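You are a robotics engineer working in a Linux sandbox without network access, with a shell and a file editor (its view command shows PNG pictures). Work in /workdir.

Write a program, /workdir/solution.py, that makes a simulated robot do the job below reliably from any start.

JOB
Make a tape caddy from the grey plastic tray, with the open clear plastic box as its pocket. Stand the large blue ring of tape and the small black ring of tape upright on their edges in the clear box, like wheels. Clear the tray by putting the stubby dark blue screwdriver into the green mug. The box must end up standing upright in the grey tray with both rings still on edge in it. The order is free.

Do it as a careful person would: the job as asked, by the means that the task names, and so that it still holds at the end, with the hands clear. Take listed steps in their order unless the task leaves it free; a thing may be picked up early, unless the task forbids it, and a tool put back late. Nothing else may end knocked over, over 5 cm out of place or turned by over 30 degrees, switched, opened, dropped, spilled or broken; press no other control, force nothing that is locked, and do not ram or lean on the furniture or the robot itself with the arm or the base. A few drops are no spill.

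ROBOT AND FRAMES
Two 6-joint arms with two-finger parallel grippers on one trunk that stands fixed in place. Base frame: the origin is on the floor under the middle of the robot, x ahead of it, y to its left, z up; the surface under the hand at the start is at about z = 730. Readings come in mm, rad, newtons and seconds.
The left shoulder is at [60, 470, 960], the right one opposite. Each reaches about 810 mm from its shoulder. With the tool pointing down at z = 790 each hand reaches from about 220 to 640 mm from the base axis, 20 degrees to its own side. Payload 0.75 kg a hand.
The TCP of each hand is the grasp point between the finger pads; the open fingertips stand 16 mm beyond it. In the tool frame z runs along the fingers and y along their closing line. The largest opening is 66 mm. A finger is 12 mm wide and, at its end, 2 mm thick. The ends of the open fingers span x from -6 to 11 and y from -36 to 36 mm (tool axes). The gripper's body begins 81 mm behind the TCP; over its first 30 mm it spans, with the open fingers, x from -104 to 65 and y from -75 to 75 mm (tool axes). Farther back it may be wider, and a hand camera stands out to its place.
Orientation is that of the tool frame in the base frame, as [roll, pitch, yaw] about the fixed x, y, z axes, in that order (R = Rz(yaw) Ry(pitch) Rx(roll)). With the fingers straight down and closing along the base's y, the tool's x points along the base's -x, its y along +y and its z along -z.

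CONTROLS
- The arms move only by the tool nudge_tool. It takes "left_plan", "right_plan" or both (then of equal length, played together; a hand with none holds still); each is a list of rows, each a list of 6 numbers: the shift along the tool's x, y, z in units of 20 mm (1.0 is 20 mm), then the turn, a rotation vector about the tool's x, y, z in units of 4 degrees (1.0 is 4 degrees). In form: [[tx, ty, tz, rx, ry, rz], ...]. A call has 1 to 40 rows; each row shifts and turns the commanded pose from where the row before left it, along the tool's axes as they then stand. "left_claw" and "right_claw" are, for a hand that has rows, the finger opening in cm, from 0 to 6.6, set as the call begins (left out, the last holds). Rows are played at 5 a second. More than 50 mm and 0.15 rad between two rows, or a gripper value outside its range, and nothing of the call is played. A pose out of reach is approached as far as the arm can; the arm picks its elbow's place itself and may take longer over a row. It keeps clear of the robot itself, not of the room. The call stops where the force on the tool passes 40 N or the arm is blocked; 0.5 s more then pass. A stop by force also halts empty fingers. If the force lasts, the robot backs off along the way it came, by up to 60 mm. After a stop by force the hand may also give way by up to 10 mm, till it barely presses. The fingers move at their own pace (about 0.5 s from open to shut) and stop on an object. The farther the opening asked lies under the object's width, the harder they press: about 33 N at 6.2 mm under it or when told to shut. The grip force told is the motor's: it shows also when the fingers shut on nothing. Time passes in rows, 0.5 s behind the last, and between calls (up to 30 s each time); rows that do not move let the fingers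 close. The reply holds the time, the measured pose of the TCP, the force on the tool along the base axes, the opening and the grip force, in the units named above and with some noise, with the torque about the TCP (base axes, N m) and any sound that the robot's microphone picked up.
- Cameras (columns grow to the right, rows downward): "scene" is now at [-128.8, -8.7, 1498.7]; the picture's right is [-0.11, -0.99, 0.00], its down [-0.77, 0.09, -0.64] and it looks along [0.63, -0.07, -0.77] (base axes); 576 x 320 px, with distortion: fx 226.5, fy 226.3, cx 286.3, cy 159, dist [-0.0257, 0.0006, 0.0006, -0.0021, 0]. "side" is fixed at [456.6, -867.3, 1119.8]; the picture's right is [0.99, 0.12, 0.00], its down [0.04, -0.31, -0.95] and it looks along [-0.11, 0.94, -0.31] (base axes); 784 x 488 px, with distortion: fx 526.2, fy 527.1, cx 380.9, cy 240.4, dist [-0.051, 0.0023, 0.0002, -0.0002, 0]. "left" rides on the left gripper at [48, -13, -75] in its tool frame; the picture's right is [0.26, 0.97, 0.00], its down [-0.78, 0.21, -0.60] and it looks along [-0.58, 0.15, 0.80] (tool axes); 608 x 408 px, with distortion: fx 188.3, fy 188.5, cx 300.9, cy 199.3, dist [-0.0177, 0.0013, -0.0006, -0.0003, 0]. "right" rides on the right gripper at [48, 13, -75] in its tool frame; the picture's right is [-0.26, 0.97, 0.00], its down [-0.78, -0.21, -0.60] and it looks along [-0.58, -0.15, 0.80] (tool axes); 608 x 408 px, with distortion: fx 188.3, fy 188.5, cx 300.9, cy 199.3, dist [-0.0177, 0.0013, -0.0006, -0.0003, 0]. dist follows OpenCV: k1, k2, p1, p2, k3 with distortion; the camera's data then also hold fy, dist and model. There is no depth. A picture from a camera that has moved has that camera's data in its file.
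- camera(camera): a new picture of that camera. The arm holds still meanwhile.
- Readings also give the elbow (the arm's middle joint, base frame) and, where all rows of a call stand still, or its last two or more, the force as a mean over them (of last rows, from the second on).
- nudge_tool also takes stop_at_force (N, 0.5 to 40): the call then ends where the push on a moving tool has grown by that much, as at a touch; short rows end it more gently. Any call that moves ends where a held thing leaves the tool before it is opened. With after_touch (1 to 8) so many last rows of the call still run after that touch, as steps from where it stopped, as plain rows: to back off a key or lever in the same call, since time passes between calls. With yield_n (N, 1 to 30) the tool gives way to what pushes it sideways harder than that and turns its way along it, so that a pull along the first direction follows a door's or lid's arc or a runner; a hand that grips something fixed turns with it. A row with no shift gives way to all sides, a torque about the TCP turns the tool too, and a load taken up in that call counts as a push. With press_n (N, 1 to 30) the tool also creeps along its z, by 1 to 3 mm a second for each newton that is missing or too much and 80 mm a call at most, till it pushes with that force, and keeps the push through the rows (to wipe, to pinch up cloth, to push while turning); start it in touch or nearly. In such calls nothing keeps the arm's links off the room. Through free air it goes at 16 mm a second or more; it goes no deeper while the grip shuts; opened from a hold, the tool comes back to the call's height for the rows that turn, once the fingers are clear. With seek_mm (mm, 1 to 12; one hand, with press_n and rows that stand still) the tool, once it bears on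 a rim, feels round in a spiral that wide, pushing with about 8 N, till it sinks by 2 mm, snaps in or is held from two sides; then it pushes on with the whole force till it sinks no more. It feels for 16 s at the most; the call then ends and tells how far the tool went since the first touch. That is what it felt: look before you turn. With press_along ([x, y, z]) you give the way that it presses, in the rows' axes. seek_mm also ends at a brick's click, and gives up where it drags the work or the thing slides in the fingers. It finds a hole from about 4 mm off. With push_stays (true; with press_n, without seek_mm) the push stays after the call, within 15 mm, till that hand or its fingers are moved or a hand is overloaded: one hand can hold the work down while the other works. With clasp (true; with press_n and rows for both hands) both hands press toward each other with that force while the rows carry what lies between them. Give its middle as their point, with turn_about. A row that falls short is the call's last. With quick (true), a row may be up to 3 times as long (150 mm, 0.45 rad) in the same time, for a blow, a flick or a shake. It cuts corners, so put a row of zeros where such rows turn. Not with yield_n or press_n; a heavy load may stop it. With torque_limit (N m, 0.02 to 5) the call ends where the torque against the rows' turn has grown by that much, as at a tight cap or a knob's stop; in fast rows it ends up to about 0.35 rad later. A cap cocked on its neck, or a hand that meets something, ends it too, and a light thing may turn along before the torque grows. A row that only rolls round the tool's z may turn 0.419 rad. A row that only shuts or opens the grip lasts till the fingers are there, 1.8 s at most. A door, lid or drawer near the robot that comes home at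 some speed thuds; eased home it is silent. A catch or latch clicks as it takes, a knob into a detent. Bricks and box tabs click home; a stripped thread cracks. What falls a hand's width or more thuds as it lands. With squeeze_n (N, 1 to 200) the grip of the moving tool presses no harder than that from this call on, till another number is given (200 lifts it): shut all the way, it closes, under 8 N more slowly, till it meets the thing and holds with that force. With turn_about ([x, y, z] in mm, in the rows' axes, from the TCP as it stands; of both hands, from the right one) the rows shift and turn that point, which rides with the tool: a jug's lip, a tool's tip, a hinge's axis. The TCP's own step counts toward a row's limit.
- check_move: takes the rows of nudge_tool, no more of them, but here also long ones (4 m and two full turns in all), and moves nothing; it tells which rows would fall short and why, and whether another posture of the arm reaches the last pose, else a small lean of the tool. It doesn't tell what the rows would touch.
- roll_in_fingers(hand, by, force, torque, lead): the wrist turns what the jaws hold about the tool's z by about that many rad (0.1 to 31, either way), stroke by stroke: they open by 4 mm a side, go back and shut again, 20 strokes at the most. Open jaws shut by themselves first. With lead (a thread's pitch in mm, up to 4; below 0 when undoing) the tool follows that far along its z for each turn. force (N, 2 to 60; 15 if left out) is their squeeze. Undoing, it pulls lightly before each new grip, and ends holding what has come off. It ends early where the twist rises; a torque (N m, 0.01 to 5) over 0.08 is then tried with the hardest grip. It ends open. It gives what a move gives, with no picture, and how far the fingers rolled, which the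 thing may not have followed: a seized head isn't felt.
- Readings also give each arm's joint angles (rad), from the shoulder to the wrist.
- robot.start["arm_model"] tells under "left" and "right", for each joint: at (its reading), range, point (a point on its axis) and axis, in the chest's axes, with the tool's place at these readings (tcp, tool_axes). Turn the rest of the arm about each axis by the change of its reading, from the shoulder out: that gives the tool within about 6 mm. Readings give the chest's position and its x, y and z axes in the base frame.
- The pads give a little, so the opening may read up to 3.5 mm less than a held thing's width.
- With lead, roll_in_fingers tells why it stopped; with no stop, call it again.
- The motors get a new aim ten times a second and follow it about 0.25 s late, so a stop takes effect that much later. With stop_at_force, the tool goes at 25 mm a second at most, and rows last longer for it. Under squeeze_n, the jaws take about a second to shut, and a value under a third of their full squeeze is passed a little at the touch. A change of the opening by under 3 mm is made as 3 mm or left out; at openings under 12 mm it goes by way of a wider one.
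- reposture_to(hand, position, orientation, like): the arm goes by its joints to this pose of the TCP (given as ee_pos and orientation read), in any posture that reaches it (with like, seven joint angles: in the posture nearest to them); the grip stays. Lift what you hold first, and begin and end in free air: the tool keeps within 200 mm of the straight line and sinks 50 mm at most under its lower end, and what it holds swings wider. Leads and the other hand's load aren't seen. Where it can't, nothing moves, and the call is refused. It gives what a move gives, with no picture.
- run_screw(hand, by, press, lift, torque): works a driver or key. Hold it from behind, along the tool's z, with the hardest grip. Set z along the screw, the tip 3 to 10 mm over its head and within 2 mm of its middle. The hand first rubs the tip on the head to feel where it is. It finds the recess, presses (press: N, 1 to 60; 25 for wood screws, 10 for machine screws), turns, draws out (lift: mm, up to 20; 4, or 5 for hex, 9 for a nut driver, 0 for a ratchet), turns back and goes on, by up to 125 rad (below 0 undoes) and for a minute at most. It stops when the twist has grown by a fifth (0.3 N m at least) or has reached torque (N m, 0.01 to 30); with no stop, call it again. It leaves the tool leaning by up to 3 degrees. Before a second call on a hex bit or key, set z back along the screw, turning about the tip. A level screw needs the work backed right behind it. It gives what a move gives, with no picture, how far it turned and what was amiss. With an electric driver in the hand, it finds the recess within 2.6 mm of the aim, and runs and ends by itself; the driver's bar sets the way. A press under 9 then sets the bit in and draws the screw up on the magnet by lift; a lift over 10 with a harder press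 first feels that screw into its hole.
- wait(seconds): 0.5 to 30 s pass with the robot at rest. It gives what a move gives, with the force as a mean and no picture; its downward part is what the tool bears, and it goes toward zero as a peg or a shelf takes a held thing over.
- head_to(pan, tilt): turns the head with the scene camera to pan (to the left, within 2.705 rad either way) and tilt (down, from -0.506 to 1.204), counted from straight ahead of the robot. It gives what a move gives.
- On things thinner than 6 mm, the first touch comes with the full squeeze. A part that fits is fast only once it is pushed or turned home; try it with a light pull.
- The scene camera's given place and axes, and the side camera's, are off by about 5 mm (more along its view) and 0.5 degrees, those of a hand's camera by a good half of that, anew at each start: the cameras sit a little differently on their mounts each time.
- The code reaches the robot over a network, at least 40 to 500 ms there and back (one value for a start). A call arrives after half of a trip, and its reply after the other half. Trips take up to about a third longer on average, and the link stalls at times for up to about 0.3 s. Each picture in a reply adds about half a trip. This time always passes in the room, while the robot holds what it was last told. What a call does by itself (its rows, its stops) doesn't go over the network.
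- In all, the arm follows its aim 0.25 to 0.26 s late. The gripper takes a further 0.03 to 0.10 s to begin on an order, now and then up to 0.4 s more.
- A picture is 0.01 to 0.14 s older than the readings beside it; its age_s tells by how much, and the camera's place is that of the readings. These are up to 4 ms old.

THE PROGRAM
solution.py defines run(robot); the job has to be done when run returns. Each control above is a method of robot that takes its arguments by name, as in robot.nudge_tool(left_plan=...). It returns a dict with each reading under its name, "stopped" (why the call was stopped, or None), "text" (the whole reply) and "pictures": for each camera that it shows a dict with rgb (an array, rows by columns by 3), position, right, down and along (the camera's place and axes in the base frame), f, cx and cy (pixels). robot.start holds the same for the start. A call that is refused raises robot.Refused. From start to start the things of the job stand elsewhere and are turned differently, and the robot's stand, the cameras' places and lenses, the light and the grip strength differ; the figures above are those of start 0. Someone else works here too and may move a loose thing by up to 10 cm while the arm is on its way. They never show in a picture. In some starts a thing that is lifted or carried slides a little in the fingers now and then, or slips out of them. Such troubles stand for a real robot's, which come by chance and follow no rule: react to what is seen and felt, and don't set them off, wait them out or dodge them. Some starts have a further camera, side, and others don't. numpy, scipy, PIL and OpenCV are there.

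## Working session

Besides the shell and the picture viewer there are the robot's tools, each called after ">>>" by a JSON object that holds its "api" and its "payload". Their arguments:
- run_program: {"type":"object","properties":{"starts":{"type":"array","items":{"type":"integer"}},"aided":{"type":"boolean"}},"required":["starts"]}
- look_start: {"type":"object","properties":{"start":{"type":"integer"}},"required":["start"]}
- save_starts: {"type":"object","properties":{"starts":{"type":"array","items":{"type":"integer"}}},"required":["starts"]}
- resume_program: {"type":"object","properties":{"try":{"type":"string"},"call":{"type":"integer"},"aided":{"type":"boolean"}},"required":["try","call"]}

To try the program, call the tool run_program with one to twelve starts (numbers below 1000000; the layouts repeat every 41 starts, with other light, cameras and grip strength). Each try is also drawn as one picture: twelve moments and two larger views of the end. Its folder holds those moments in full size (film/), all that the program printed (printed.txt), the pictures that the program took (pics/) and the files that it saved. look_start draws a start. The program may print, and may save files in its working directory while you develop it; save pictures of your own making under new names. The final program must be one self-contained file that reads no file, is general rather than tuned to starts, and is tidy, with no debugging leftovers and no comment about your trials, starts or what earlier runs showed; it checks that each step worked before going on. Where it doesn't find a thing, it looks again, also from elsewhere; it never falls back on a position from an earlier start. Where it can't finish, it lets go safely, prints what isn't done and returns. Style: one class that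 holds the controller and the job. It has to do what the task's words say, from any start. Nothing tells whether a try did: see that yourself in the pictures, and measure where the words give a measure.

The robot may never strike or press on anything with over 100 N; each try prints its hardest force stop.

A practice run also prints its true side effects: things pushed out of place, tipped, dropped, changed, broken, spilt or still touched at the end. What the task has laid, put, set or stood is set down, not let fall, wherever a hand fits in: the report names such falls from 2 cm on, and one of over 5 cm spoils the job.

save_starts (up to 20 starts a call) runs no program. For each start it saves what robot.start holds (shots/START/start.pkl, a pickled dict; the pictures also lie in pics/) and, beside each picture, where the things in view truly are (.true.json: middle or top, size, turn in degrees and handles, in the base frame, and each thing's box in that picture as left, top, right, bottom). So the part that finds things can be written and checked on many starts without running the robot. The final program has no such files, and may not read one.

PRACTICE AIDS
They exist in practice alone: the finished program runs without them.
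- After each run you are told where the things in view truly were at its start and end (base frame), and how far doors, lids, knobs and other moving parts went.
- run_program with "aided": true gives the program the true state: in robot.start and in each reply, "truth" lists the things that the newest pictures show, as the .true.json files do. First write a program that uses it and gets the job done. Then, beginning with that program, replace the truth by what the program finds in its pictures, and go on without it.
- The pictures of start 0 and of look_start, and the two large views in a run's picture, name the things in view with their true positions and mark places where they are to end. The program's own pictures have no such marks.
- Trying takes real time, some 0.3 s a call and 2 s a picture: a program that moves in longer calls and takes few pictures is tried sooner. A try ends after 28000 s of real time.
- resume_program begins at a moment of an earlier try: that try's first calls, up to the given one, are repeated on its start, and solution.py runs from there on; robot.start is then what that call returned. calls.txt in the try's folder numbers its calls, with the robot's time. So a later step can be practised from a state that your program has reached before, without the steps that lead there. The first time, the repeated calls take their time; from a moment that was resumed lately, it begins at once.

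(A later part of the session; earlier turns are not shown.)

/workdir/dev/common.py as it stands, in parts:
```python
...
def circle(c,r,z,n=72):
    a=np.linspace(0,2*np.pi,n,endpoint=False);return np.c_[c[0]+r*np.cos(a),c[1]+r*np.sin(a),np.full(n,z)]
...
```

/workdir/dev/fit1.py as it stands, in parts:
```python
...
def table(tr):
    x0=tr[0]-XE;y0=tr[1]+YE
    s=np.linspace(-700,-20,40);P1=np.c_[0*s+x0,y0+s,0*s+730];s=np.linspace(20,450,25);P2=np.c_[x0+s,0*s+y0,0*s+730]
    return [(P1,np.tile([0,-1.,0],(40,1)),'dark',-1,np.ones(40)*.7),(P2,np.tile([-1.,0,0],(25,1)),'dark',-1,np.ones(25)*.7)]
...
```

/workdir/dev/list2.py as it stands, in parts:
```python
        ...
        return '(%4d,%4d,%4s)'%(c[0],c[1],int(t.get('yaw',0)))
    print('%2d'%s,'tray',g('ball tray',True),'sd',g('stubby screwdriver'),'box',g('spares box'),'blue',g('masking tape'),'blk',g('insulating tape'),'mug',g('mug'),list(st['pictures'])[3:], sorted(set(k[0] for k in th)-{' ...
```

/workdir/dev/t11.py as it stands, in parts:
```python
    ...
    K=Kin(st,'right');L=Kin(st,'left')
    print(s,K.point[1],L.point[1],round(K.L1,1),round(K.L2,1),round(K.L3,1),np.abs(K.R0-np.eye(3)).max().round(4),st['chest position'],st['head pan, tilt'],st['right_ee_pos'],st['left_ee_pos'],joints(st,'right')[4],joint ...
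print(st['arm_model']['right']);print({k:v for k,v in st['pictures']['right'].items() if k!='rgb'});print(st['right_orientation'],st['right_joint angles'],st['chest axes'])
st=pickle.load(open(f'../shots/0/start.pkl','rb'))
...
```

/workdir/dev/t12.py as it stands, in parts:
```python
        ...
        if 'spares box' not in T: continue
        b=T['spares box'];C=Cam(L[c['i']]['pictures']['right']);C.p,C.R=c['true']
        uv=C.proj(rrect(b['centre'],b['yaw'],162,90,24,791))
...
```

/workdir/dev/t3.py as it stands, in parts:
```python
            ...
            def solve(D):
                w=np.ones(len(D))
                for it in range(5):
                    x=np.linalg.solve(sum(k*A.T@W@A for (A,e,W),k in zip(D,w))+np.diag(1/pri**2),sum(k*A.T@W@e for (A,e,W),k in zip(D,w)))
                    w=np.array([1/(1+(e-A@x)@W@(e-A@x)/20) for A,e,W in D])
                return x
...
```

View /workdir/dev/m.png

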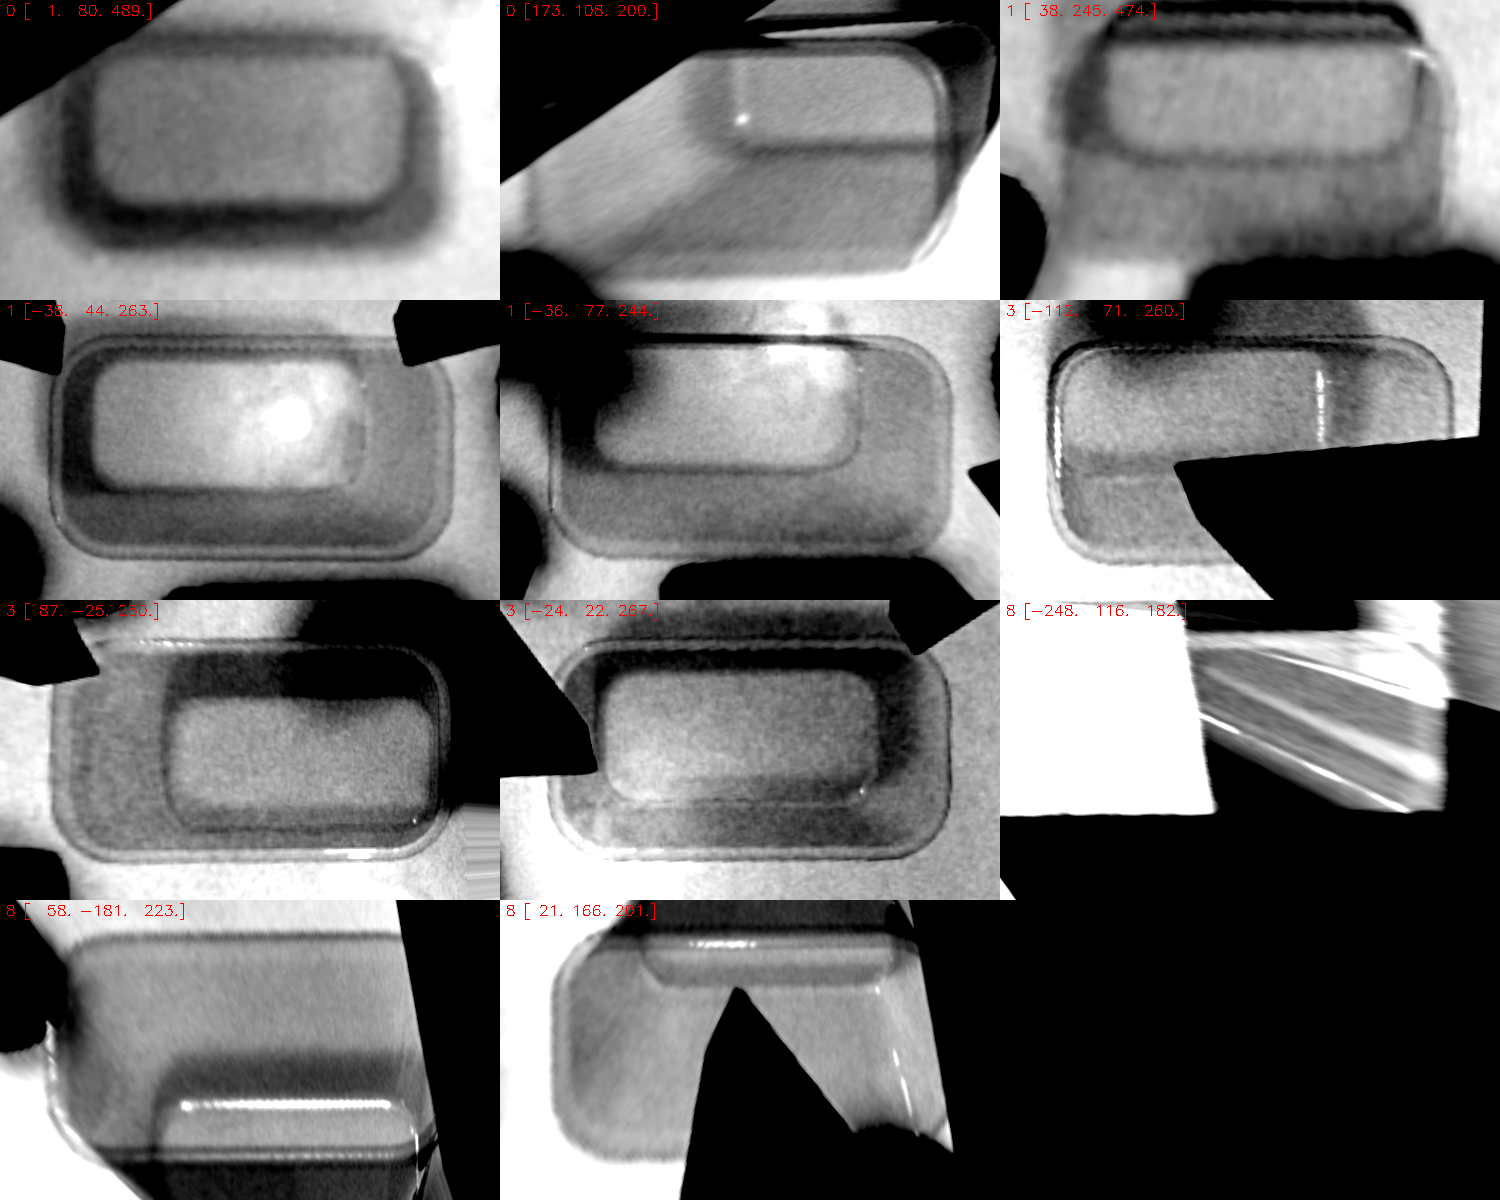

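```bash
cd /workdir/dev; cat > p1.py <<'E'
"""Make a tape caddy: screwdriver into the mug, box into the tray, both rings on edge in the box.

Lengths are in mm. Poses are 4 x 4 matrices, small motions are six numbers (turn in rad, shift).
"""
from types import SimpleNamespace as Record

import cv2
import numpy as np
from numpy.linalg import inv, norm
from scipy.spatial.transform import Rotation

TABLE = 730.0
DEGREE = np.pi / 180
UPPER_ARM, FOREARM, HAND = 305.9, 300.0, 199.8
JOINT_LOW = np.array([-2.9, -1.0, 0.42, -2.9, 0.3, -2.95])
JOINT_HIGH = np.array([2.9, 1.36, 2.7, 2.9, 2.1, 2.95])
BLUE, DARK, GREEN, CLEAR = range(4)
ALWAYS, NEVER = np.array([0, 0, 0, 1.0]), np.array([0, 0, 0, -1.0])


def rigid(rotation, position):
    pose = np.zeros(np.shape(position)[:-1] + (4, 4))
    pose[..., :3, :3], pose[..., :3, 3], pose[..., 3, 3] = rotation, position, 1
    return pose


def frame(x=0, y=0, z=0, yaw=0, pitch=0, roll=0):
    """The pose with this place and these angles (degrees); arrays give an array of poses."""
    values = np.stack(np.broadcast_arrays(x, y, z, yaw, pitch, roll), -1).astype(float)
    turn = Rotation.from_euler("ZYX", values[..., 3:].reshape(-1, 3), degrees=True)
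    return rigid(turn.as_matrix().reshape(values.shape[:-1] + (3, 3)), values[..., :3])


def frames(**choices):
    """The poses for all combinations of the given choices."""
    grids = np.meshgrid(*choices.values(), indexing="ij")
    return frame(**{name: grid.ravel() for name, grid in zip(choices, grids)})


def twist(motion):
    return rigid(Rotation.from_rotvec(motion[..., :3]).as_matrix(), motion[..., 3:])


def untwist(pose):
    return np.concatenate([Rotation.from_matrix(pose[..., :3, :3]).as_rotvec(), pose[..., :3, 3]], -1)


def adjoint(pose):
    """Carries a small motion from the pose's own axes into its parent's."""
    turn = pose[:3, :3]
    return np.block([[turn, 0 * turn], [np.cross(pose[:3, 3], turn.T).T, turn]])


def apply(pose, points):
    return points @ np.swapaxes(pose[..., :3, :3], -1, -2) + pose[..., None, :3, 3]


def variances(turn, shift):
    return np.diag(np.r_[np.ones(3) * turn * DEGREE, np.ones(3) * shift] ** 2)


def outline(half, radius, step=7.0):
    """Centres of curvature and headings of the normals around a rounded rectangle."""
    corners = np.array(half) * [[1, 1], [-1, 1], [-1, -1], [1, -1], [1, 1]]
    count = max(4, round(radius * np.pi / 2 / step))
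    rows = []
    for k in range(4):
        rows += [(*corners[k], (k + (i + 0.5) / count) * np.pi / 2, np.pi / 4 / count) for i in range(count)]
        run = corners[k + 1] - corners[k]
        pieces = int(norm(run) / step)
        rows += [(*(corners[k] + run * (i + 0.5) / pieces), (k + 1) * np.pi / 2, 0) for i in range(pieces)]
    rows = np.array(rows)
    return rows[:, :2], rows[:, 2], rows[:, 3]


def around(heading, radial, axial):
    return np.c_[radial * np.cos(heading), radial * np.sin(heading), axial + 0 * heading]


def edge_rows(points, tangents, left, right, channel, sign):
    """Edge samples. One is seen where just one of the faces beside it looks at the camera."""
    planes = [np.tile(face, (len(points), 1)) if np.ndim(face) == 1
              else np.c_[face, -np.sum(face * points, 1)] for face in (left, right)]
    return np.c_[points, tangents, planes[0], planes[1], np.tile([channel, sign], (len(points), 1))]


def loop(radius, height, channel, sign, half=(0, 0), facing=0, step=7.0):
    """A closed line with a contrast across it, seen from above (1), below (-1) or anywhere (0)."""
    centres, heading, _ = outline(half, radius, step)
    points = np.c_[centres, 0 * heading] + around(heading, radius, height)
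    tangents = around(heading + np.pi / 2, facing or 1, 0)
    face = around(heading, 0, facing) if facing else ALWAYS
    return edge_rows(points, tangents, face, NEVER, channel, sign)


def shell(profile, channel, half=(0, 0), step=7.0):
    """The possible silhouette of a body whose profile (radius, height) is swept round an outline."""
    profile = np.array(profile, float)
    centres, heading, facet = outline(half, profile[:, 0].max(), step)
    base = np.c_[centres, 0 * heading]
    runs = np.diff(profile, axis=0)
    normals = np.r_[[[0, -1]], runs[:, ::-1] * [1, -1], [[0, 1]]]
    rows = [edge_rows(base + around(heading, *corner), around(heading + np.pi / 2, 1, 0),
                      around(heading, *normals[i + 1]), around(heading, *normals[i]), channel, 1)
            for i, corner in enumerate(profile)]
    for corner, run, normal in zip(profile, runs, normals[1:]):
        pieces = max(1, round(norm(run) / step))
        for i in range(pieces):
            points = base + around(heading, *(corner + run * (i + 0.5) / pieces))
            rows.append(edge_rows(points, around(heading, *run), around(heading - facet, *normal),
                                  around(heading + facet, *normal), channel, 1)[facet > 0])
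    return np.vstack(rows)


def ring(name, radius, core, width, channel):
    step = radius / 7
    edges = np.vstack([shell([(radius, -width / 2), (radius, width / 2)], channel, step=step)]
                      + [loop(core, side * width / 2, channel, -1, facing=side, step=step) for side in (1, -1)])
    return Record(name=name, edges=edges, radius=radius, core=core, width=width,
                  rests=[(frame(z=width / 2), 0), (frame(z=radius, pitch=90), 180)])


def job_things():
    """The things' shapes, and their ways of resting, each with the turn after which it repeats."""
    handle = [(8, -5), (13, -1), (14, 8), (16.5, 20), (17.5, 32), (15.5, 42), (9, 47.5)]
    return [
        Record(name="tray", rests=[(frame(), 180)], edges=shell([(11, 0), (14, 32)], DARK, (86, 61), 10)),
        ring("blue ring", 56, 41.3, 25, BLUE),
        ring("black ring", 31, 20.5, 19, DARK),
        Record(name="mug", rests=[(frame(), 0)],
               edges=np.vstack([shell([(39, 0), (39, 95)], GREEN), loop(38.5, 95, GREEN, -1, facing=1)])),
        Record(name="screwdriver", rests=[(frame(z=16.5, pitch=90), 360)],
               edges=np.vstack([shell(handle, DARK, step=5), shell([(2.8, -47.5), (2.8, -32)], DARK, step=3)])),
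        Record(name="box", rests=[(frame(), 180)],
               edges=np.vstack([loop(24, 61, CLEAR, 1, (57, 21)), loop(16, 2, CLEAR, -1, (54, 18))])),
    ]


def finger_lines(width):
    """Per finger, the ends of its tip edge, inner edge and outer edge as the hand camera sees them."""
    ends = np.array([[15.22, 0.27, 18.06], [5.77, -0.14, 14.86], [4.12, -1.48, 28.93],
                     [-26.14, 6.61, -56.56], [19.58, 22.93, -35.64], [4.91, -4.19, 32.92]])
    return [((ends + [0, width / 2, 0]) * [1, side, 1]).reshape(3, 2, 3) for side in (-1, 1)]


def finger_edges(width):
    rows = []
    for side, lines in zip((-1, 1), finger_lines(width)):
        for (a, b), span in zip(lines, ((0.3, 0.7, 3), (0.08, 0.8, 10), (0.25, 0.93, 10))):
            points = a + np.linspace(*span)[:, None] * (b - a)
            rows.append(edge_rows(points, np.tile((b - a) * side, (len(points), 1)), ALWAYS, NEVER, DARK, 1))
    return np.vstack(rows)


class Failed(Exception):
    """A step did not work out; the job goes on from what is seen next."""


class Caddy:
    def __init__(self, robot):
        self.robot = robot
        self.reading = robot.start
        self.things = job_things()
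        self.tray, self.blue, self.black, self.mug, self.driver, self.box = self.things
        for thing in self.things:
            thing.pose = thing.mark = None
        self.errors, self.prior, self.covariance = np.zeros(0), np.zeros((0, 0)), np.zeros((0, 0))
        self.sightings, self.views, self.whites = [], [], {}
        self.scene_slots = self.add_unknowns(variances(0.5, 5))
        self.right, self.left = self.hands = [self.make_hand(name) for name in ("right", "left")]

    # ---------------------------------------------------------------- arms

    def make_hand(self, name):
        start = self.robot.start
        hand = Record(name=name, held=None, grip=None,
                      shoulder=np.array(start["arm_model"][name]["point"][1]) + start["chest position"])
        spread = np.r_[np.array([0.8, 0.6, 0.6, 2.5, 1.8, 2.8]) * DEGREE, 4, 4, 4, [0.2 * DEGREE] * 3, 3, 2.5, 3.5]
        hand.slots = self.add_unknowns(np.diag(spread ** 2))
        hand.command = self.read_pose(hand)
        hand.mount = inv(hand.command) @ self.told_pose(start["pictures"][name])
        return hand

    def read_pose(self, hand):
        turn = Rotation.from_euler("xyz", self.reading[hand.name + "_orientation"])
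        return rigid(turn.as_matrix(), np.array(self.reading[hand.name + "_ee_pos"]))

    def width(self, hand):
        return self.reading[hand.name + "_width"]

    @staticmethod
    def forward(hand, joints):
        """The tool pose that the robot reads at these joint angles."""
        q = np.moveaxis(joints, -1, 0) / DEGREE
        return (frame(*hand.shoulder, yaw=q[0], pitch=q[1]) @ frame(z=UPPER_ARM, pitch=q[2])
                @ frame(z=FOREARM, yaw=q[3], pitch=q[4]) @ frame(z=HAND, yaw=q[5]))

    @staticmethod
    def inverse(hand, pose):
        """Joint angles for tool poses as read, with the elbow up; out of reach the arm is straight."""
        wrist = pose[..., :3, 3] - HAND * pose[..., :3, 2] - hand.shoulder
        heading = np.arctan2(wrist[..., 1], wrist[..., 0])
        bend = np.arccos(np.clip((np.sum(wrist ** 2, -1) - UPPER_ARM ** 2 - FOREARM ** 2)
                                 / (2 * UPPER_ARM * FOREARM), -1, 1))
        lean = (np.arctan2(norm(wrist[..., :2], axis=-1), wrist[..., 2])
                - np.arctan2(FOREARM * np.sin(bend), UPPER_ARM + FOREARM * np.cos(bend)))
        rest = np.swapaxes(frame(yaw=heading / DEGREE, pitch=(lean + bend) / DEGREE), -1, -2) @ pose
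        return np.stack([heading, lean, bend, np.arctan2(rest[..., 1, 2], rest[..., 0, 2]),
                         np.arccos(np.clip(rest[..., 2, 2], -1, 1)),
                         np.arctan2(rest[..., 2, 1], -rest[..., 2, 0])], -1)

    def true_pose(self, hand, joints, errors=None):
        errors = self.errors[hand.slots] if errors is None else errors
        return rigid(np.eye(3), errors[..., 6:9]) @ self.forward(hand, joints + errors[..., :6])

    def joints_for(self, hand, pose):
        errors = self.errors[hand.slots]
        return self.inverse(hand, frame(*-errors[6:9]) @ pose) - errors[:6]

    def joints(self, hand):
        return self.inverse(hand, self.read_pose(hand))

    def tool(self, hand):
        return self.true_pose(hand, self.joints(hand))

    # ---------------------------------------------------------------- calibration

    def add_unknowns(self, covariance):
        """Makes room for more errors to be estimated, and returns their places."""
        old, new = len(self.errors), len(covariance)
        self.errors = np.r_[self.errors, np.zeros(new)]
        self.prior, self.covariance = np.pad(self.prior, (0, new)), np.pad(self.covariance, (0, new))
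        self.prior[old:, old:], self.covariance[old:, old:] = inv(covariance), covariance
        return np.arange(old, old + new)

    def locate(self, view):
        """Sets the view's camera pose, how it changes with each error, and how uncertain it is."""
        view.slots = view.hand.slots if view.hand else self.scene_slots
        trials = self.errors[view.slots] + 1e-5 * np.eye(len(view.slots) + 1, len(view.slots), -1)
        base = self.true_pose(view.hand, view.joints, trials) @ view.hand.mount if view.hand else view.told
        poses = base @ twist(trials[:, -6:])
        view.pose, view.slopes = poses[0], untwist(inv(poses[0]) @ poses[1:]).T / 1e-5
        view.doubt = view.slopes @ self.covariance[np.ix_(view.slots, view.slots)] @ view.slopes.T

    def note(self, view, thing, match):
        """Keeps a sighting of a resting thing; one that has moved becomes a new landmark."""
        lever = adjoint(inv(match.pose) @ view.pose)
        weight = np.linalg.solve(np.eye(6) + match.information @ lever @ variances(0.2, 1) @ lever.T,
                                 match.information)
        for fresh in (thing.mark is None, True):
            if fresh:
                thing.mark = Record(pose=match.rest, slots=self.add_unknowns(self.freedom(match.rest, 100, 60)))
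            slots = np.r_[view.slots, thing.mark.slots]
            slopes = np.c_[-lever @ view.slopes, np.eye(6)]
            miss = match.pull - untwist(inv(match.pose) @ thing.mark.pose @ twist(self.errors[thing.mark.slots]))
            doubt = slopes @ self.covariance[np.ix_(slots, slots)] @ slopes.T
            if fresh or miss @ np.linalg.solve(np.eye(6) + weight @ doubt, weight @ miss) < 40:
                break
        self.sightings.append((slots, slopes, miss + slopes @ self.errors[slots], weight))

    def calibrate(self):
        """Fits the arms' and cameras' errors and the things' places to all sightings so far."""
        for turn in range(4):
            normal, pull = self.prior.copy(), np.zeros(len(self.errors))
            for slots, slopes, goal, weight in self.sightings:
                miss = goal - slopes @ self.errors[slots]
                weighted = slopes.T @ weight / (1 + (turn > 0) * miss @ weight @ miss / 20)
                normal[np.ix_(slots, slots)] += weighted @ slopes
                pull[slots] += weighted @ goal
            self.covariance = inv(normal)
            self.errors = self.covariance @ pull
        for thing in self.things:
            if thing.mark:
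                thing.pose = thing.mark.pose @ twist(self.errors[thing.mark.slots])

    def calibrate_fingers(self, view):
        """Ties a hand's camera to its fingers, as they show against the table."""
        self.locate(view)
        tool = self.true_pose(view.hand, view.joints)
        match = self.fit(Record(**{**vars(view), "hidden": view.hidden * 0}), finger_edges(view.width), tool,
                         variances(0.3, 4), (14, 10, 6, 3, 3, 2))
        if match.quality > 0.5:
            slots, slopes = view.slots[-6:], -adjoint(inv(match.pose) @ view.pose)
            goal = match.pull - untwist(inv(match.pose) @ tool) + slopes @ self.errors[slots]
            weight = np.linalg.solve(np.eye(6) + match.information @ variances(0.1, 0.4), match.information)
            self.sightings.append((slots, slopes, goal, weight))
        return match.quality > 0.5

    # ---------------------------------------------------------------- pictures

    @staticmethod
    def told_pose(picture):
        axes = Rotation.from_matrix(np.array([picture["right"], picture["down"], picture["along"]]).T)
        return rigid(axes.as_matrix(), np.array(picture["position"]))

    def take(self, hand=None):
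        name = hand.name if hand else "scene"
        return self.make_view(self.robot.camera(camera=name)["pictures"][name], hand)

    def make_view(self, picture, hand):
        """A picture without distortion, as contrast channels, with the fingers marked as hiding."""
        lens = np.array([[picture["f"], 0, picture["cx"]], [0, picture.get("fy", picture["f"]), picture["cy"]],
                         [0, 0, 1]])
        rgb = cv2.undistort(picture["rgb"].astype(np.float32), lens, np.array(picture.get("dist", [0.0] * 5)))
        view = Record(hand=hand, lens=lens, told=self.told_pose(picture), hidden=np.ones(rgb.shape[:2], np.uint8))
        view.hidden[3:-3, 3:-3] = 0
        if hand:
            view.joints, view.width = self.inverse(hand, view.told @ inv(hand.mount)), self.width(hand)
        self.locate(view)
        if hand:
            self.hide_fingers(view)
        rgb = cv2.GaussianBlur(rgb, (0, 0), 0.7)
        colour = rgb / self.table_white(view, rgb)
        red, green, blue = np.moveaxis(colour, -1, 0)
        light = colour.mean(2)
        view.channels = np.dstack([(blue - red) / (light + 0.35) / 0.075, -light / 0.1,
                                   (green - (red + blue) / 2) / 0.04, -np.log(light + 0.05) / 0.008])
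        view.bare = (light > 0.68) & (np.ptp(colour, axis=2) < 0.16)
        return view

    def hide_fingers(self, view):
        mask = np.zeros_like(view.hidden)
        for tip, inner, outer in finger_lines(view.width):
            ends = np.array([outer[0], outer[0] + 0.8 * (outer[1] - outer[0]), tip[0], tip[1],
                             inner[0] + 0.2 * (inner[1] - inner[0]), inner[1]])
            corners = self.pixels(view, apply(self.true_pose(view.hand, view.joints), ends))[0]
            corners[[0, -1]] += 20 * (corners[[0, -1]] - corners[[1, -2]])
            cv2.fillConvexPoly(mask, cv2.convexHull(corners.round().astype(np.int32)), 1)
        view.hidden |= cv2.dilate(mask, np.ones((11, 11), np.uint8))

    def table_white(self, view, rgb):
        """The table's colour in this camera, from its first picture."""
        name = view.hand.name if view.hand else "scene"
        if name not in self.whites:
            spots = frames(x=np.arange(300, 650, 10), y=np.arange(-450, 300, 10), z=TABLE)[:, :3, 3]
            place, shown = self.pixels(view, spots)
            colours = rgb[place[shown, 1].astype(int), place[shown, 0].astype(int)]
            self.whites[name] = np.median(colours[colours.sum(1) >= np.median(colours.sum(1))], 0)
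        return self.whites[name]

    @staticmethod
    def pixels(view, points):
        """Where points lie in a picture, and whether they are in its open part."""
        local = (points - view.pose[:3, 3]) @ (view.pose[:3, :3] @ view.lens.T)
        place = local[..., :2] / np.maximum(local[..., 2:], 1)
        cell = np.clip(place + 0.5, 0, np.array(view.hidden.shape[::-1]) - 1).astype(int)
        return place, (local[..., 2] > 20) & (view.hidden[cell[..., 1], cell[..., 0]] == 0)

    def trace(self, view, edges, poses):
        """The edge samples that show at each of these poses, with their outward normals in the picture."""
        eyes = inv(poses) @ view.pose[:, 3]
        sides = (eyes @ edges[:, 6:10].T > 0).astype(np.int8) - (eyes @ edges[:, 10:14].T > 0)
        which, sample = np.nonzero(sides)
        points = apply(poses, edges[:, :3])[which, sample]
        tangents = (edges[:, 3:6] @ np.swapaxes(poses[:, :3, :3], 1, 2))[which, sample]
        planes = np.cross(points - view.pose[:3, 3], tangents) * sides[which, sample, None]
        normals = planes @ view.pose[:3, :2]
        size = norm(normals, axis=1, keepdims=True) + 1e-9
        place, shown = self.pixels(view, points)
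        return Record(which=which, points=points, place=place, shown=shown, normals=normals / size,
                      planes=planes / size, channel=edges[sample, 14].astype(int), sign=edges[sample, 15])

    @staticmethod
    def find_edges(view, line, reach):
        """How far along each normal the likeliest edge lies, and how strong it is."""
        steps = np.arange(-reach - 1.5, reach + 1.51, 0.5)
        spots = (line.place[:, None] + steps[:, None] * line.normals[:, None]).astype(np.float32)
        rows = np.arange(len(spots))
        values = cv2.remap(view.channels, spots, None, cv2.INTER_LINEAR)[rows, :, line.channel]
        slope = (values[:, :-4] - values[:, 4:]) / 2 * line.sign[:, None]
        before, peak, after, steps = slope[:, :-2], slope[:, 1:-1], slope[:, 2:], steps[3:-3]
        hidden = cv2.remap(view.hidden, spots, None, cv2.INTER_NEAREST, borderValue=1)[:, 3:-3]
        strength = np.maximum(peak, 0) * (peak >= before) * (peak > after) * (hidden == 0)
        best = rows, np.argmax(strength / (strength + 1.5) * (1 - 0.5 * (steps / reach) ** 2), 1)
        bend = np.minimum(before[best] - 2 * peak[best] + after[best], -1e-6)
        offset = steps[best[1]] + np.clip((before[best] - after[best]) / bend / 4, -0.5, 0.5)
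        return offset, strength[best]

    def fit(self, view, edges, start, doubt, reaches=(7, 5, 3, 3)):
        """Lays a shape on the picture's edges, moving it no more than its doubt makes likely."""
        pose, prior = start, inv(doubt)
        for reach in reaches:
            line = self.trace(view, edges, pose[None])
            if line.shown.sum() < 12:
                return Record(quality=0, seen=0, score=0)
            offset, strength = self.find_edges(view, line, reach)
            depth = (line.points - view.pose[:3, 3]) @ view.pose[:3, 2]
            planes = line.planes @ pose[:3, :3] * (view.lens[0, 0] / np.maximum(depth, 20))[:, None]
            slopes = np.c_[np.cross(apply(inv(pose), line.points), planes), planes]
            shaded = (line.points[:, 2] < TABLE + 6) & (line.channel != CLEAR)
            worth = line.shown * np.where(shaded, 0.1, 1)
            trust = worth * np.clip(strength - 0.25, 0, 1) * min(1, 60 / worth.sum())
            strayed, step = untwist(inv(start) @ pose), np.zeros(6)
            for turn in range(6):
                weight = trust / (1 + ((offset - slopes @ step) / max(0.8, reach * 0.6 ** turn)) ** 2) ** 2
                information, pull = slopes.T * weight @ slopes / 0.6, slopes.T @ (weight * offset) / 0.6
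                step = np.linalg.solve(information + prior, pull - prior @ strayed)
            pose = pose @ twist(step)
        agree = (np.abs(offset - slopes @ step) < np.where(shaded, 2.5, 1.2)) * np.clip(2 * strength - 0.5, 0, 1)
        quality, seen = agree @ worth / worth.sum(), line.shown.mean()
        strayed = untwist(inv(start) @ pose)
        return Record(pose=pose, quality=quality, seen=seen, information=information,
                      score=quality * seen ** 0.3 - strayed @ prior @ strayed / 200,
                      pull=np.linalg.solve(information + prior / 100, pull - information @ step))

    def vote(self, view, edges, poses, step):
        """How well the picture's edges back each pose, give or take a step."""
        distance = np.median(norm(poses[:, :3, 3] - view.pose[:3, 3], axis=1))
        slack = int(np.clip(round(0.7 * step * view.lens[0, 0] / distance), 1, 6))
        maps = np.zeros((4, 16) + view.hidden.shape, np.uint8)
        for channel in np.unique(edges[:, 14]).astype(int):
            smooth = cv2.GaussianBlur(view.channels[..., channel], (0, 0), 0.3 * slack)
            across, down = (cv2.Sobel(smooth, cv2.CV_32F, *order) / -8 for order in ((1, 0), (0, 1)))
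            size = np.hypot(across, down) + 1e-6
            crest = size >= 0.8 * cv2.dilate(size, np.ones((3, 3), np.uint8))
            strength = (np.clip(1.3 * size - 0.3, 0, 1) * 255 * crest).astype(np.uint8)
            for k, angle in enumerate(np.arange(16) * np.pi / 8):
                facing = across * np.cos(angle) + down * np.sin(angle) > 0.93 * size
                maps[channel, k] = cv2.dilate(strength * facing, np.ones((2 * slack + 1,) * 2, np.uint8))
        scores = []
        for part in np.array_split(poses, 1 + len(poses) * len(edges) // 600000):
            line = self.trace(view, edges, part)
            outward, cell = (line.normals * line.sign[:, None])[line.shown], (line.place[line.shown] + 0.5).astype(int)
            sector = np.round(np.arctan2(outward[:, 1], outward[:, 0]) * 8 / np.pi).astype(int) % 16
            backing = maps[line.channel[line.shown], sector, cell[:, 1], cell[:, 0]] / 255 - 0.35
            scores.append(np.bincount(line.which[line.shown], backing, len(part))
                          / np.maximum(np.bincount(line.which, minlength=len(part)), 1))
        return np.concatenate(scores)

    # ---------------------------------------------------------------- finding things

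    @staticmethod
    def freedom(pose, shift, turn):
        """The doubt about a resting thing: it may shift and turn on its support, but not leave it."""
        axes = np.kron(np.eye(2), pose[:3, :3])
        return axes.T @ variances(np.array([0.4, 0.4, turn]), np.array([shift, shift, 0.5])) @ axes

    def within(self, holder, points, margin=0):
        """Whether points lie over the inside of the tray, the box or the mug."""
        if holder.pose is None:
            return np.zeros(np.shape(points)[:-1], bool)
        local = np.abs((points - holder.pose[:3, 3]) @ holder.pose[:3, :2])
        if holder is self.mug:
            return norm(local, axis=-1) < 35 + margin
        return np.all(local < np.array([97, 72] if holder is self.tray else [75, 39]) + margin, -1)

    def support(self, thing, points):
        """The height of what a thing rests on at these places."""
        holders = [holder for holder in (self.tray, self.box) if holder is not thing and thing is not self.tray]
        return TABLE + sum(4.0 * self.within(holder, points) for holder in holders)

    def settled(self, thing, pose):
        """The resting pose nearest to this one."""
        rest = max((rest for rest, _ in thing.rests), key=lambda r: -abs(abs(r[2, 2]) - abs(pose[2, 2])))
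        axis = pose[:3, 2]
        level = np.array([0, 0, np.sign(axis[2])]) if abs(rest[2, 2]) > 0.5 else axis * [1, 1, 0] / norm(axis[:2])
        turn = Rotation.from_rotvec(np.cross(axis, level) * np.arccos(min(1, axis @ level))
                                    / max(norm(np.cross(axis, level)), 1e-9)).as_matrix()
        return rigid(turn @ pose[:3, :3], np.r_[pose[:2, 3], self.support(thing, pose[:3, 3]) + rest[2, 3]])

    def fit_resting(self, view, thing, pose):
        lever = adjoint(inv(pose) @ view.pose)
        doubt = lever @ (view.doubt + variances(0.2, 1)) @ lever.T + self.freedom(pose, 8, 8)
        match = self.fit(view, thing.edges, pose, doubt)
        if match.quality:
            match.rest = self.settled(thing, match.pose)
        return match

    def search(self, view, thing, centre, span):
        """The best match for a thing resting anyhow within a span about a centre."""
        step = 6 if max(span) < 150 else 8
        spots = frames(x=centre[0] + np.arange(-span[0], span[0] + 1, step),
                       y=centre[1] + np.arange(-span[1], span[1] + 1, step))
        spots[:, 2, 3] = self.support(thing, spots[:, :3, 3])
        spots = spots[self.pixels(view, spots[:, :3, 3] + [0, 0, 20])[1]]
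        matches = [Record(quality=0, seen=0, score=0)]
        for rest, period in thing.rests if len(spots) else []:
            poses = (spots[:, None] @ frame(yaw=np.arange(-period / 2, period / 2 + 1e-6, 10)) @ rest)
            poses = poses.reshape(-1, 4, 4)
            scores = self.vote(view, thing.edges[::2], poses, step)
            for _ in range(4):
                best = poses[np.argmax(scores)]
                if scores.max() < 0.05:
                    break
                matches.append(self.fit_resting(view, thing, best))
                scores[norm((poses - best)[:, :3] * [40, 40, 40, 1], axis=(1, 2)) < 18] = 0
        return max(matches, key=lambda match: match.score)
E
cat > off.py <<'E'
import sys,pickle,time,importlib,numpy as np,cv2,json,glob
np.set_printoptions(linewidth=200,suppress=True,precision=2)
from types import SimpleNamespace as NS
NAMES={'tray':'ball tray','blue ring':'masking tape','black ring':'insulating tape','mug':'mug','screwdriver':'stubby screwdriver','box':'spares box'}
def truthxy(tr):
    out={}
    for t in tr:
        for k,n in NAMES.items():
            if t['name']==n and (('top' in t)==(k=='tray')):
                c=np.array(t.get('centre',t.get('top')),float);y=t.get('yaw',0)
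                if k=='mug': c[:2]-=19*np.array([np.cos(np.radians(y)),np.sin(np.radians(y))])
                if k=='tray': y+=90
                out[k]=(c,y,t.get('tilt',0))
    return out
def err(thing,pose,T):
    if thing.name not in T: return np.full(3,np.nan)
    c,y,_=T[thing.name]
    if thing.name in('tray','box'): a=(np.degrees(np.arctan2(pose[1,0],pose[0,0]))-y+90)%180-90
    elif thing.name=='screwdriver': a=(np.degrees(np.arctan2(pose[1,2],pose[0,2]))-y)%360-180
    else: a=0
    return np.r_[pose[:2,3]-c[:2],a]
def overlay(job,view,picture,items,S=1):
    im=cv2.undistort(picture['rgb'],view.lens,np.array(picture['dist']))
    im[(view.hidden>0)]//=2
    im=cv2.resize(im,None,fx=S,fy=S,interpolation=cv2.INTER_CUBIC)
    for edges,pose,col in items:
        l=job.trace(view,edges,pose[None])
        for u in l.place[l.shown]: cv2.circle(im,tuple(np.round(((u+.5)*S-.5)*16).astype(int)),14,col,-1,cv2.LINE_AA,4)
    return im
def mosaic(ims,nc,path='m.png'):
    ims=list(ims);h=max(i.shape[0] for i in ims);w=max(i.shape[1] for i in ims)
    ims=[np.pad(i,((0,h-i.shape[0]),(0,w-i.shape[1]),(0,0))) for i in ims]
    while len(ims)%nc: ims.append(np.zeros_like(ims[0]))
    cv2.imwrite(path,np.vstack([np.hstack(ims[i:i+nc]) for i in range(0,len(ims),nc)])[...,::-1])
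E
cat > u1.py <<'E'
from off import *
from p1 import *
ims=[]
for s in map(int,sys.argv[1:]):
    st=pickle.load(open(f'../shots/{s}/start.pkl','rb'));T={}
    for f in glob.glob(f'../shots/{s}/pics/*.true.json'): T.update(truthxy(json.load(open(f))['things']))
    job=Caddy(NS(start=st));v=job.make_view(st['pictures']['scene'],None);items=[];line='%2d'%s
    for th in job.things:
        t=time.time();m=job.search(v,th,(480,-100),(260,480))
        if m.quality: th.pose=m.rest;items.append((th.edges,m.pose,(255,0,255)));line+=' | %s %.2f %s %.1fs'%(th.name[:5],m.quality,np.round(err(th,m.rest,T)).astype(int),time.time()-t)
        else: line+=' | %s none'%th.name
    print(line);ims.append(overlay(job,v,st['pictures']['scene'],items,3)[250:750,450:1350])
mosaic(ims[:4],2)
E
python3 u1.py 0 1 2 3
```

```text
 0 | tray 1.00 [-5 -4 -1] 1.8s | blue  1.00 [-4 -3  0] 2.0s | black 0.70 [-9 -3  0] 2.1s | mug none | screw 0.70 [-7 -2 -4] 4.1s | box 0.66 [370 370 -46] 2.4s
 1 | tray 0.99 [8 5 0] 1.9s | blue  0.86 [6 5 0] 2.2s | black 0.69 [-10  13   0] 1.9s | mug none | screw 0.77 [ 4  6 -2] 3.6s | box 0.59 [253 270  -2] 2.2s
 2 | tray 1.00 [10  5  0] 2.0s | blue  1.00 [7 6 0] 2.9s | black 0.71 [5 6 0] 3.3s | mug none | screw 0.87 [6 6 0] 5.8s | box 0.67 [414 438  70] 3.0s
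 3 | tray 1.00 [10  6  0] 2.1s | blue  0.99 [6 3 0] 2.7s | black 0.73 [9 4 0] 2.5s | mug none | screw 0.80 [ 7  7 -2] 5.6s | box 0.56 [296 382  88] 3.0s
```

View /workdir/dev/m.png

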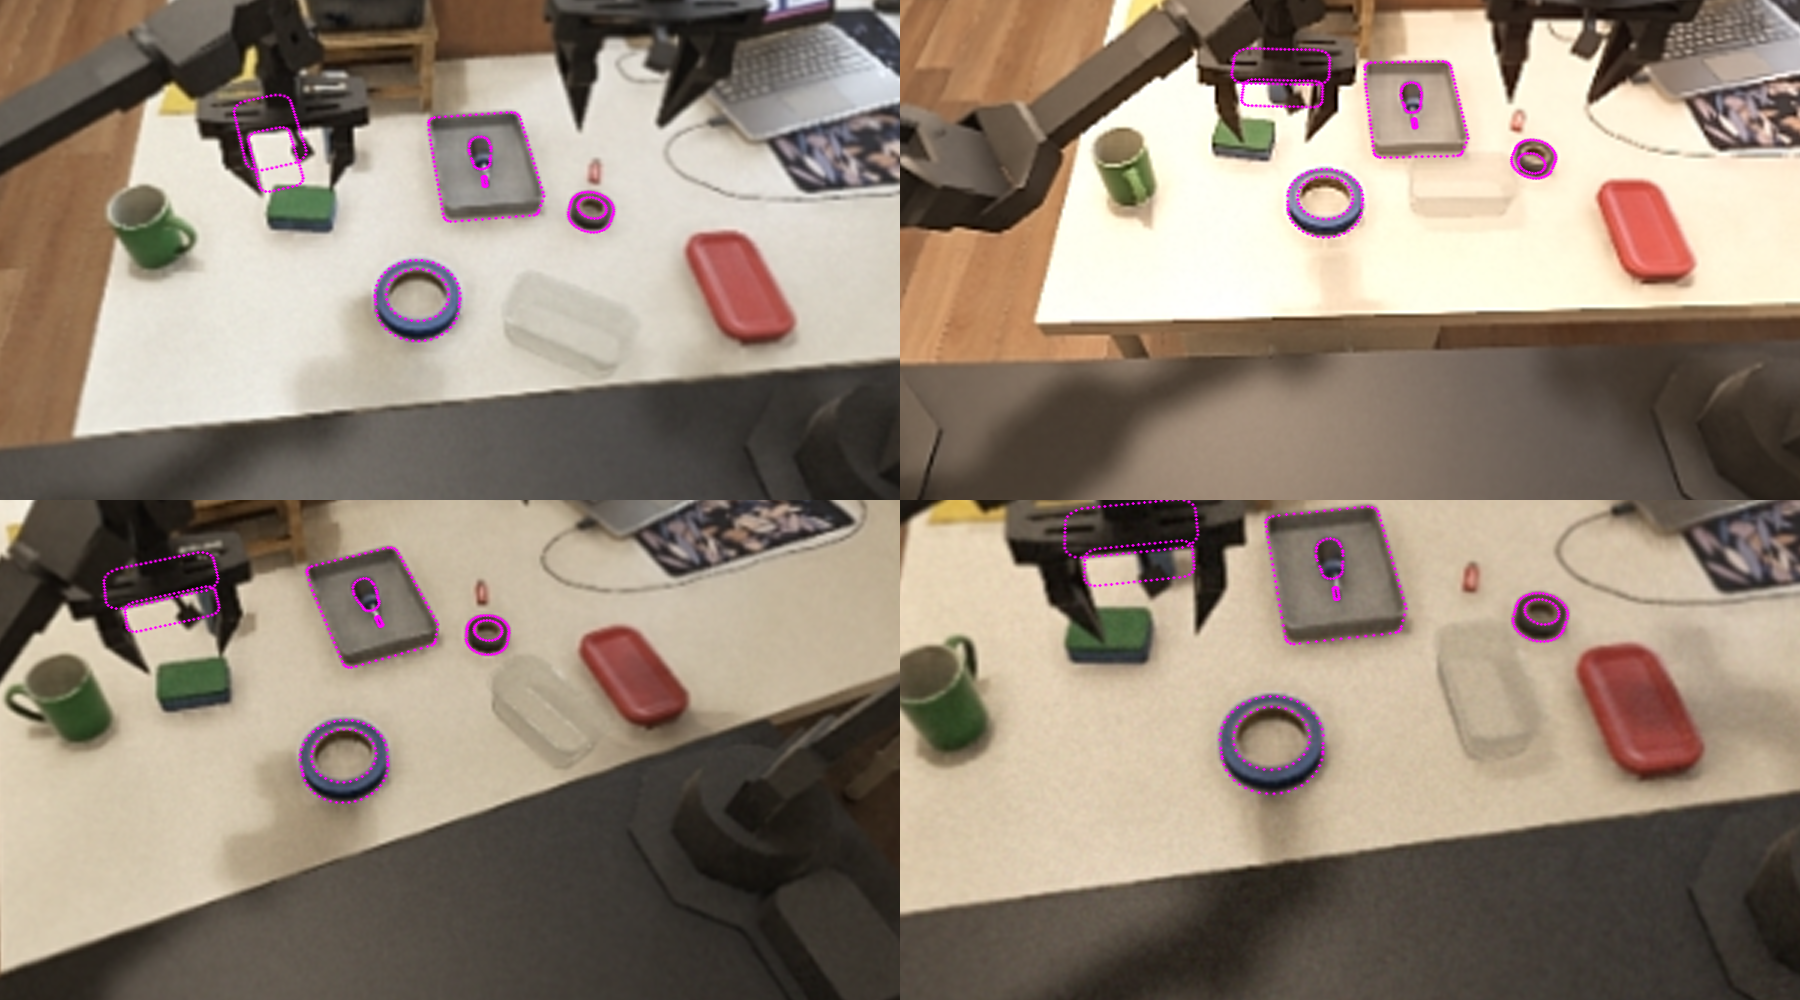

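```bash
cd /workdir/dev; cat > u2.py <<'E'
from off import *
from p1 import *
from collections import defaultdict
def views(s):
    L=pickle.load(open(f'../runs/004_start{s}/log.pkl','rb'));cal=pickle.load(open(f'cal{s}.pkl','rb'))
    job=Caddy(NS(start=L[0]));T=truthxy(L[0]['truth'])
    for c in cal:
        T.update(truthxy(L[c['i']]['truth']))
        if np.sqrt(np.diag(np.linalg.inv(c['H']+np.eye(6)*1e-6)))[3:].max()>2.5: continue
        h=job.right if c['h']=='right' else job.left
        v=job.make_view(L[c['i']]['pictures'][c['h']],h);v.pose=rigid(c['true'][1],c['true'][0])
        yield job,v,dict(T)
if __name__=='__main__':
  acc=defaultdict(list);mm=np.arange(-9,9.1,1.)
  for s in (0,1,3,8):
    for job,v,T in views(s):
        c,y,_=T['box'];pose=frame(c[0],c[1],730,y)
        if norm(v.pose[:3,3]-c)>330: continue
        for name,e in (('rim',loop(24,61,CLEAR,1,(57,21))),('floor',loop(16,2,CLEAR,1,(54,18)))):
            P=apply(pose,e[:,:3]);N=np.cross(e[:,3:6],[0,0,1])@pose[:3,:3].T
            d=v.pose[:3,3]-P;ang=np.degrees(np.arctan2((d*N).sum(1),d[:,2]))
            uv,ok=job.pixels(v,P[:,None]+mm[:,None]*N[:,None]);val=cv2.remap(v.channels[...,3].copy(),uv.astype(np.float32),None,1)
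            for a,x,o in zip(ang,val,ok.all(1)):
                if o and x.max()<25: acc[name,int(np.digitize(a,[-30,-10,5,25]))].append(x[:-1]-x[1:])
  print(' '*16,(mm[1:]+mm[:-1])/2)
  for k in sorted(acc): print(k,'%4d'%len(acc[k]),np.median(acc[k],0).round(1))
  st=pickle.load(open(f'../shots/0/start.pkl','rb'));job=Caddy(NS(start=st));v=job.make_view(st['pictures']['scene'],None)
  print(v.channels[158,183:215,2].round(1));print(v.channels[140:178,201,2].round(1))
E
python3 u2.py
```

```text
                 [-8.5 -7.5 -6.5 -5.5 -4.5 -3.5 -2.5 -1.5 -0.5  0.5  1.5  2.5  3.5  4.5  5.5  6.5  7.5  8.5]
('floor', 0)  527 [-0.2 -0.2 -0.2 -0.1 -0.   0.2  0.4  0.6  0.7  0.6  0.3  0.1 -0.2 -0.3 -0.3 -0.2 -0.1 -0. ]
('floor', 1)  719 [-0.2 -0.2 -0.2 -0.3 -0.4 -0.6 -0.7 -0.7 -0.7 -0.7 -0.8 -0.6 -0.5 -0.2  0.1  0.2  0.2  0.2]
('floor', 2)  497 [-0.1 -0.2 -0.2 -0.3 -0.6 -1.1 -1.3 -1.3 -1.  -0.6 -0.1  0.4  0.5  0.3  0.2  0.2  0.1  0.2]
('floor', 3)  211 [-0.1 -0.6 -1.2 -1.7 -2.6 -2.1 -1.   1.   3.   3.9  4.2  3.4  1.7  0.4  0.1  0.2  0.3  0.2]
('floor', 4)  119 [ 0.1  0.  -0.  -0.2  0.4  1.3  1.6  1.3  1.   2.7  3.4  2.5  1.3  0.3 -0.1 -0.1  0.   0.1]
('rim', 0)  596 [ 0.5  0.4  0.2 -0.  -0.4 -0.5  0.2  1.8  2.6  2.3  1.1  0.4  0.1 -0.  -0.1 -0.1 -0.  -0.1]
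('rim', 1)  521 [ 0.5  1.1  1.7  1.8  0.9 -0.5 -0.7  0.4  2.4  2.6  1.4  0.3  0.  -0.  -0.  -0.1 -0.1 -0.1]
('rim', 2)  355 [-0.   0.4  1.2  2.2  1.8  0.5 -0.5 -0.4  1.1  2.2  1.6  0.6  0.2  0.1  0.   0.   0.   0. ]
('rim', 3)  233 [-0.2 -0.6 -1.  -0.6  0.8  1.2  0.3 -0.3 -0.2  1.6  2.   1.4  0.5  0.2  0.   0.1  0.   0.1]
('rim', 4)  212 [-0.2 -0.5 -1.  -1.2 -0.8 -0.1 -0.2 -1.4 -2.3 -2.2 -1.2 -0.   0.8  1.   0.8  0.5  0.2  0.1]
[-0.2 -0.1  0.1  0.5  0.9  1.3  1.4  1.4  1.4  1.4  1.4  1.6  1.8  2.   2.1  2.3  2.6  2.9  3.1  3.2  3.3  3.3  3.4  3.5  3.5  3.5  3.5  3.4  3.   2.5  1.8  1. ]
[0.2 0.2 0.2 0.3 0.4 0.4 0.5 0.5 0.6 0.6 0.6 0.5 0.6 0.7 1.  1.4 2.  2.7 3.1 3.4 3.5 3.5 3.5 3.5 3.5 3.5 3.5 3.4 3.2 3.  2.7 2.4 1.7 1.1 0.6 0.4 0.3 0.3]
```

```bash
cd /workdir/dev; python3 - <<'E'
import re
s=open('p1.py').read()
a=s.index('def loop(');b=s.index('def shell(')
s=s[:a]+'''def loop(radius, height, channel, sign, half=(0, 0), angles=(None, 90), step=7.0):
    """A closed line with a contrast across it, seen from between two angles off the shape's axis."""
    centres, heading, _ = outline(half, radius, step)
    points = np.c_[centres, 0 * heading] + around(heading, radius, height)
    right, left = (NEVER if angle is None else around(heading, -np.cos(angle * DEGREE), np.sin(angle * DEGREE))
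                   for angle in angles)
    return edge_rows(points, around(heading + np.pi / 2, 1, 0), left, right, channel, sign)


'''+s[b:]
s=s.replace('''+ [loop(core, side * width / 2, channel, -1, facing=side, step=step) for side in (1, -1)])''','''+ [loop(core, side * width / 2, channel, -side, angles=(None, 90 * side), step=step)
                         for side in (1, -1)])''')
s=s.replace("loop(38.5, 95, GREEN, -1, facing=1)])),","loop(38.5, 95, GREEN, -1, angles=(10, 90))])),")
s=s.replace('''edges=np.vstack([loop(24, 61, CLEAR, 1, (57, 21)), loop(16, 2, CLEAR, -1, (54, 18))])),''','''edges=np.vstack([loop(24.4, 60, CLEAR, 1, (57, 21), (-89, 20)),
                                loop(23.7, 61, CLEAR, -1, (57, 21), (28, 89)),
                                loop(13.5, 2, CLEAR, -1, (54, 18), (-25, 22)),
                                loop(17.2, 2, CLEAR, 1, (54, 18), (6, 89))])),''')
s=s.replace("(green - (red + blue) / 2) / 0.04,","(green - (red + blue) / 2) / (light + 0.15) / 0.05,")
s=s.replace("        strength = np.maximum(peak, 0) * (peak >= before) * (peak > after) * (hidden == 0)\n","        strength = np.maximum(peak, 0) * (peak >= before) * (peak > after) * (hidden == 0)\n        strength *= peak < STRONGEST[line.channel, None]\n")
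s=s.replace("crest = size >= 0.8 * cv2.dilate(size, np.ones((3, 3), np.uint8))","peak = cv2.dilate(size, np.ones((3, 3), np.uint8))\n            crest = (size >= 0.8 * peak) & (peak < STRONGEST[channel])")
s=s.replace("ALWAYS, NEVER =","STRONGEST = np.array([np.inf, np.inf, np.inf, 10])\nALWAYS, NEVER =")
open('p1.py','w').write(s)
E
python3 u1.py 0 1 2 3 4 5 6 7
```

```text
 0 | tray 1.00 [-5 -4 -1] 2.7s | blue  1.00 [-4 -3  0] 3.0s | black 0.70 [-9 -3  0] 2.9s | mug 0.40 [-1 -9  0] 0.2s | screw 0.70 [-7 -2 -4] 5.9s | box 0.87 [-3 -5  0] 2.8s
 1 | tray 0.99 [8 5 0] 2.1s | blue  0.86 [6 5 0] 2.4s | black 0.69 [-10  13   0] 3.0s | mug 0.35 [ 0 13  0] 0.2s | screw 0.77 [ 4  6 -2] 5.8s | box 0.68 [ 9  4 -1] 3.1s
 2 | tray 1.00 [10  5  0] 2.5s | blue  1.00 [7 6 0] 3.0s | black 0.71 [5 6 0] 2.8s | mug 0.38 [ 7 13  0] 0.2s | screw 0.87 [6 6 0] 5.9s | box 0.73 [6 5 0] 3.0s
 3 | tray 1.00 [10  6  0] 2.1s | blue  0.99 [6 3 0] 2.9s | black 0.73 [9 4 0] 2.8s | mug 0.37 [ 4 -2  0] 0.2s | screw 0.80 [ 7  7 -2] 5.9s | box 0.57 [10  0 -3] 2.9s
 4 | tray 0.99 [13  5  0] 2.6s | blue  1.00 [12  4  0] 3.7s | black 0.80 [ 2 10  0] 3.3s | mug 0.41 [18  4  0] 0.2s | screw 0.86 [ 8  7 -2] 6.2s | box 0.60 [10  5  2] 3.0s
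 5 | tray 0.97 [-5  5  0] 2.3s | blue  1.00 [ 0 -1  0] 2.7s | black 0.68 [-2  7  0] 2.5s | mug 0.40 [-8 -9  0] 0.2s | screw 0.83 [-9  6 -2] 5.6s | box 0.84 [ 4  0 -1] 3.0s
 6 | tray 0.99 [25 -2  0] 2.3s | blue  0.97 [21  2  0] 3.0s | black 0.69 [8 4 0] 3.4s | mug none | screw 0.63 [26  0 -4] 6.4s | box 0.87 [23 -2  1] 3.2s
 7 | tray 1.00 [ 1 -5  0] 2.4s | blue  1.00 [ 2 -6  0] 2.7s | black 0.78 [-4 -3  0] 3.0s | mug 0.44 [-4 -4  0] 0.3s | screw 0.80 [-6 -4 -1] 6.4s | box 0.77 [ 2 -7  0] 3.7s
```

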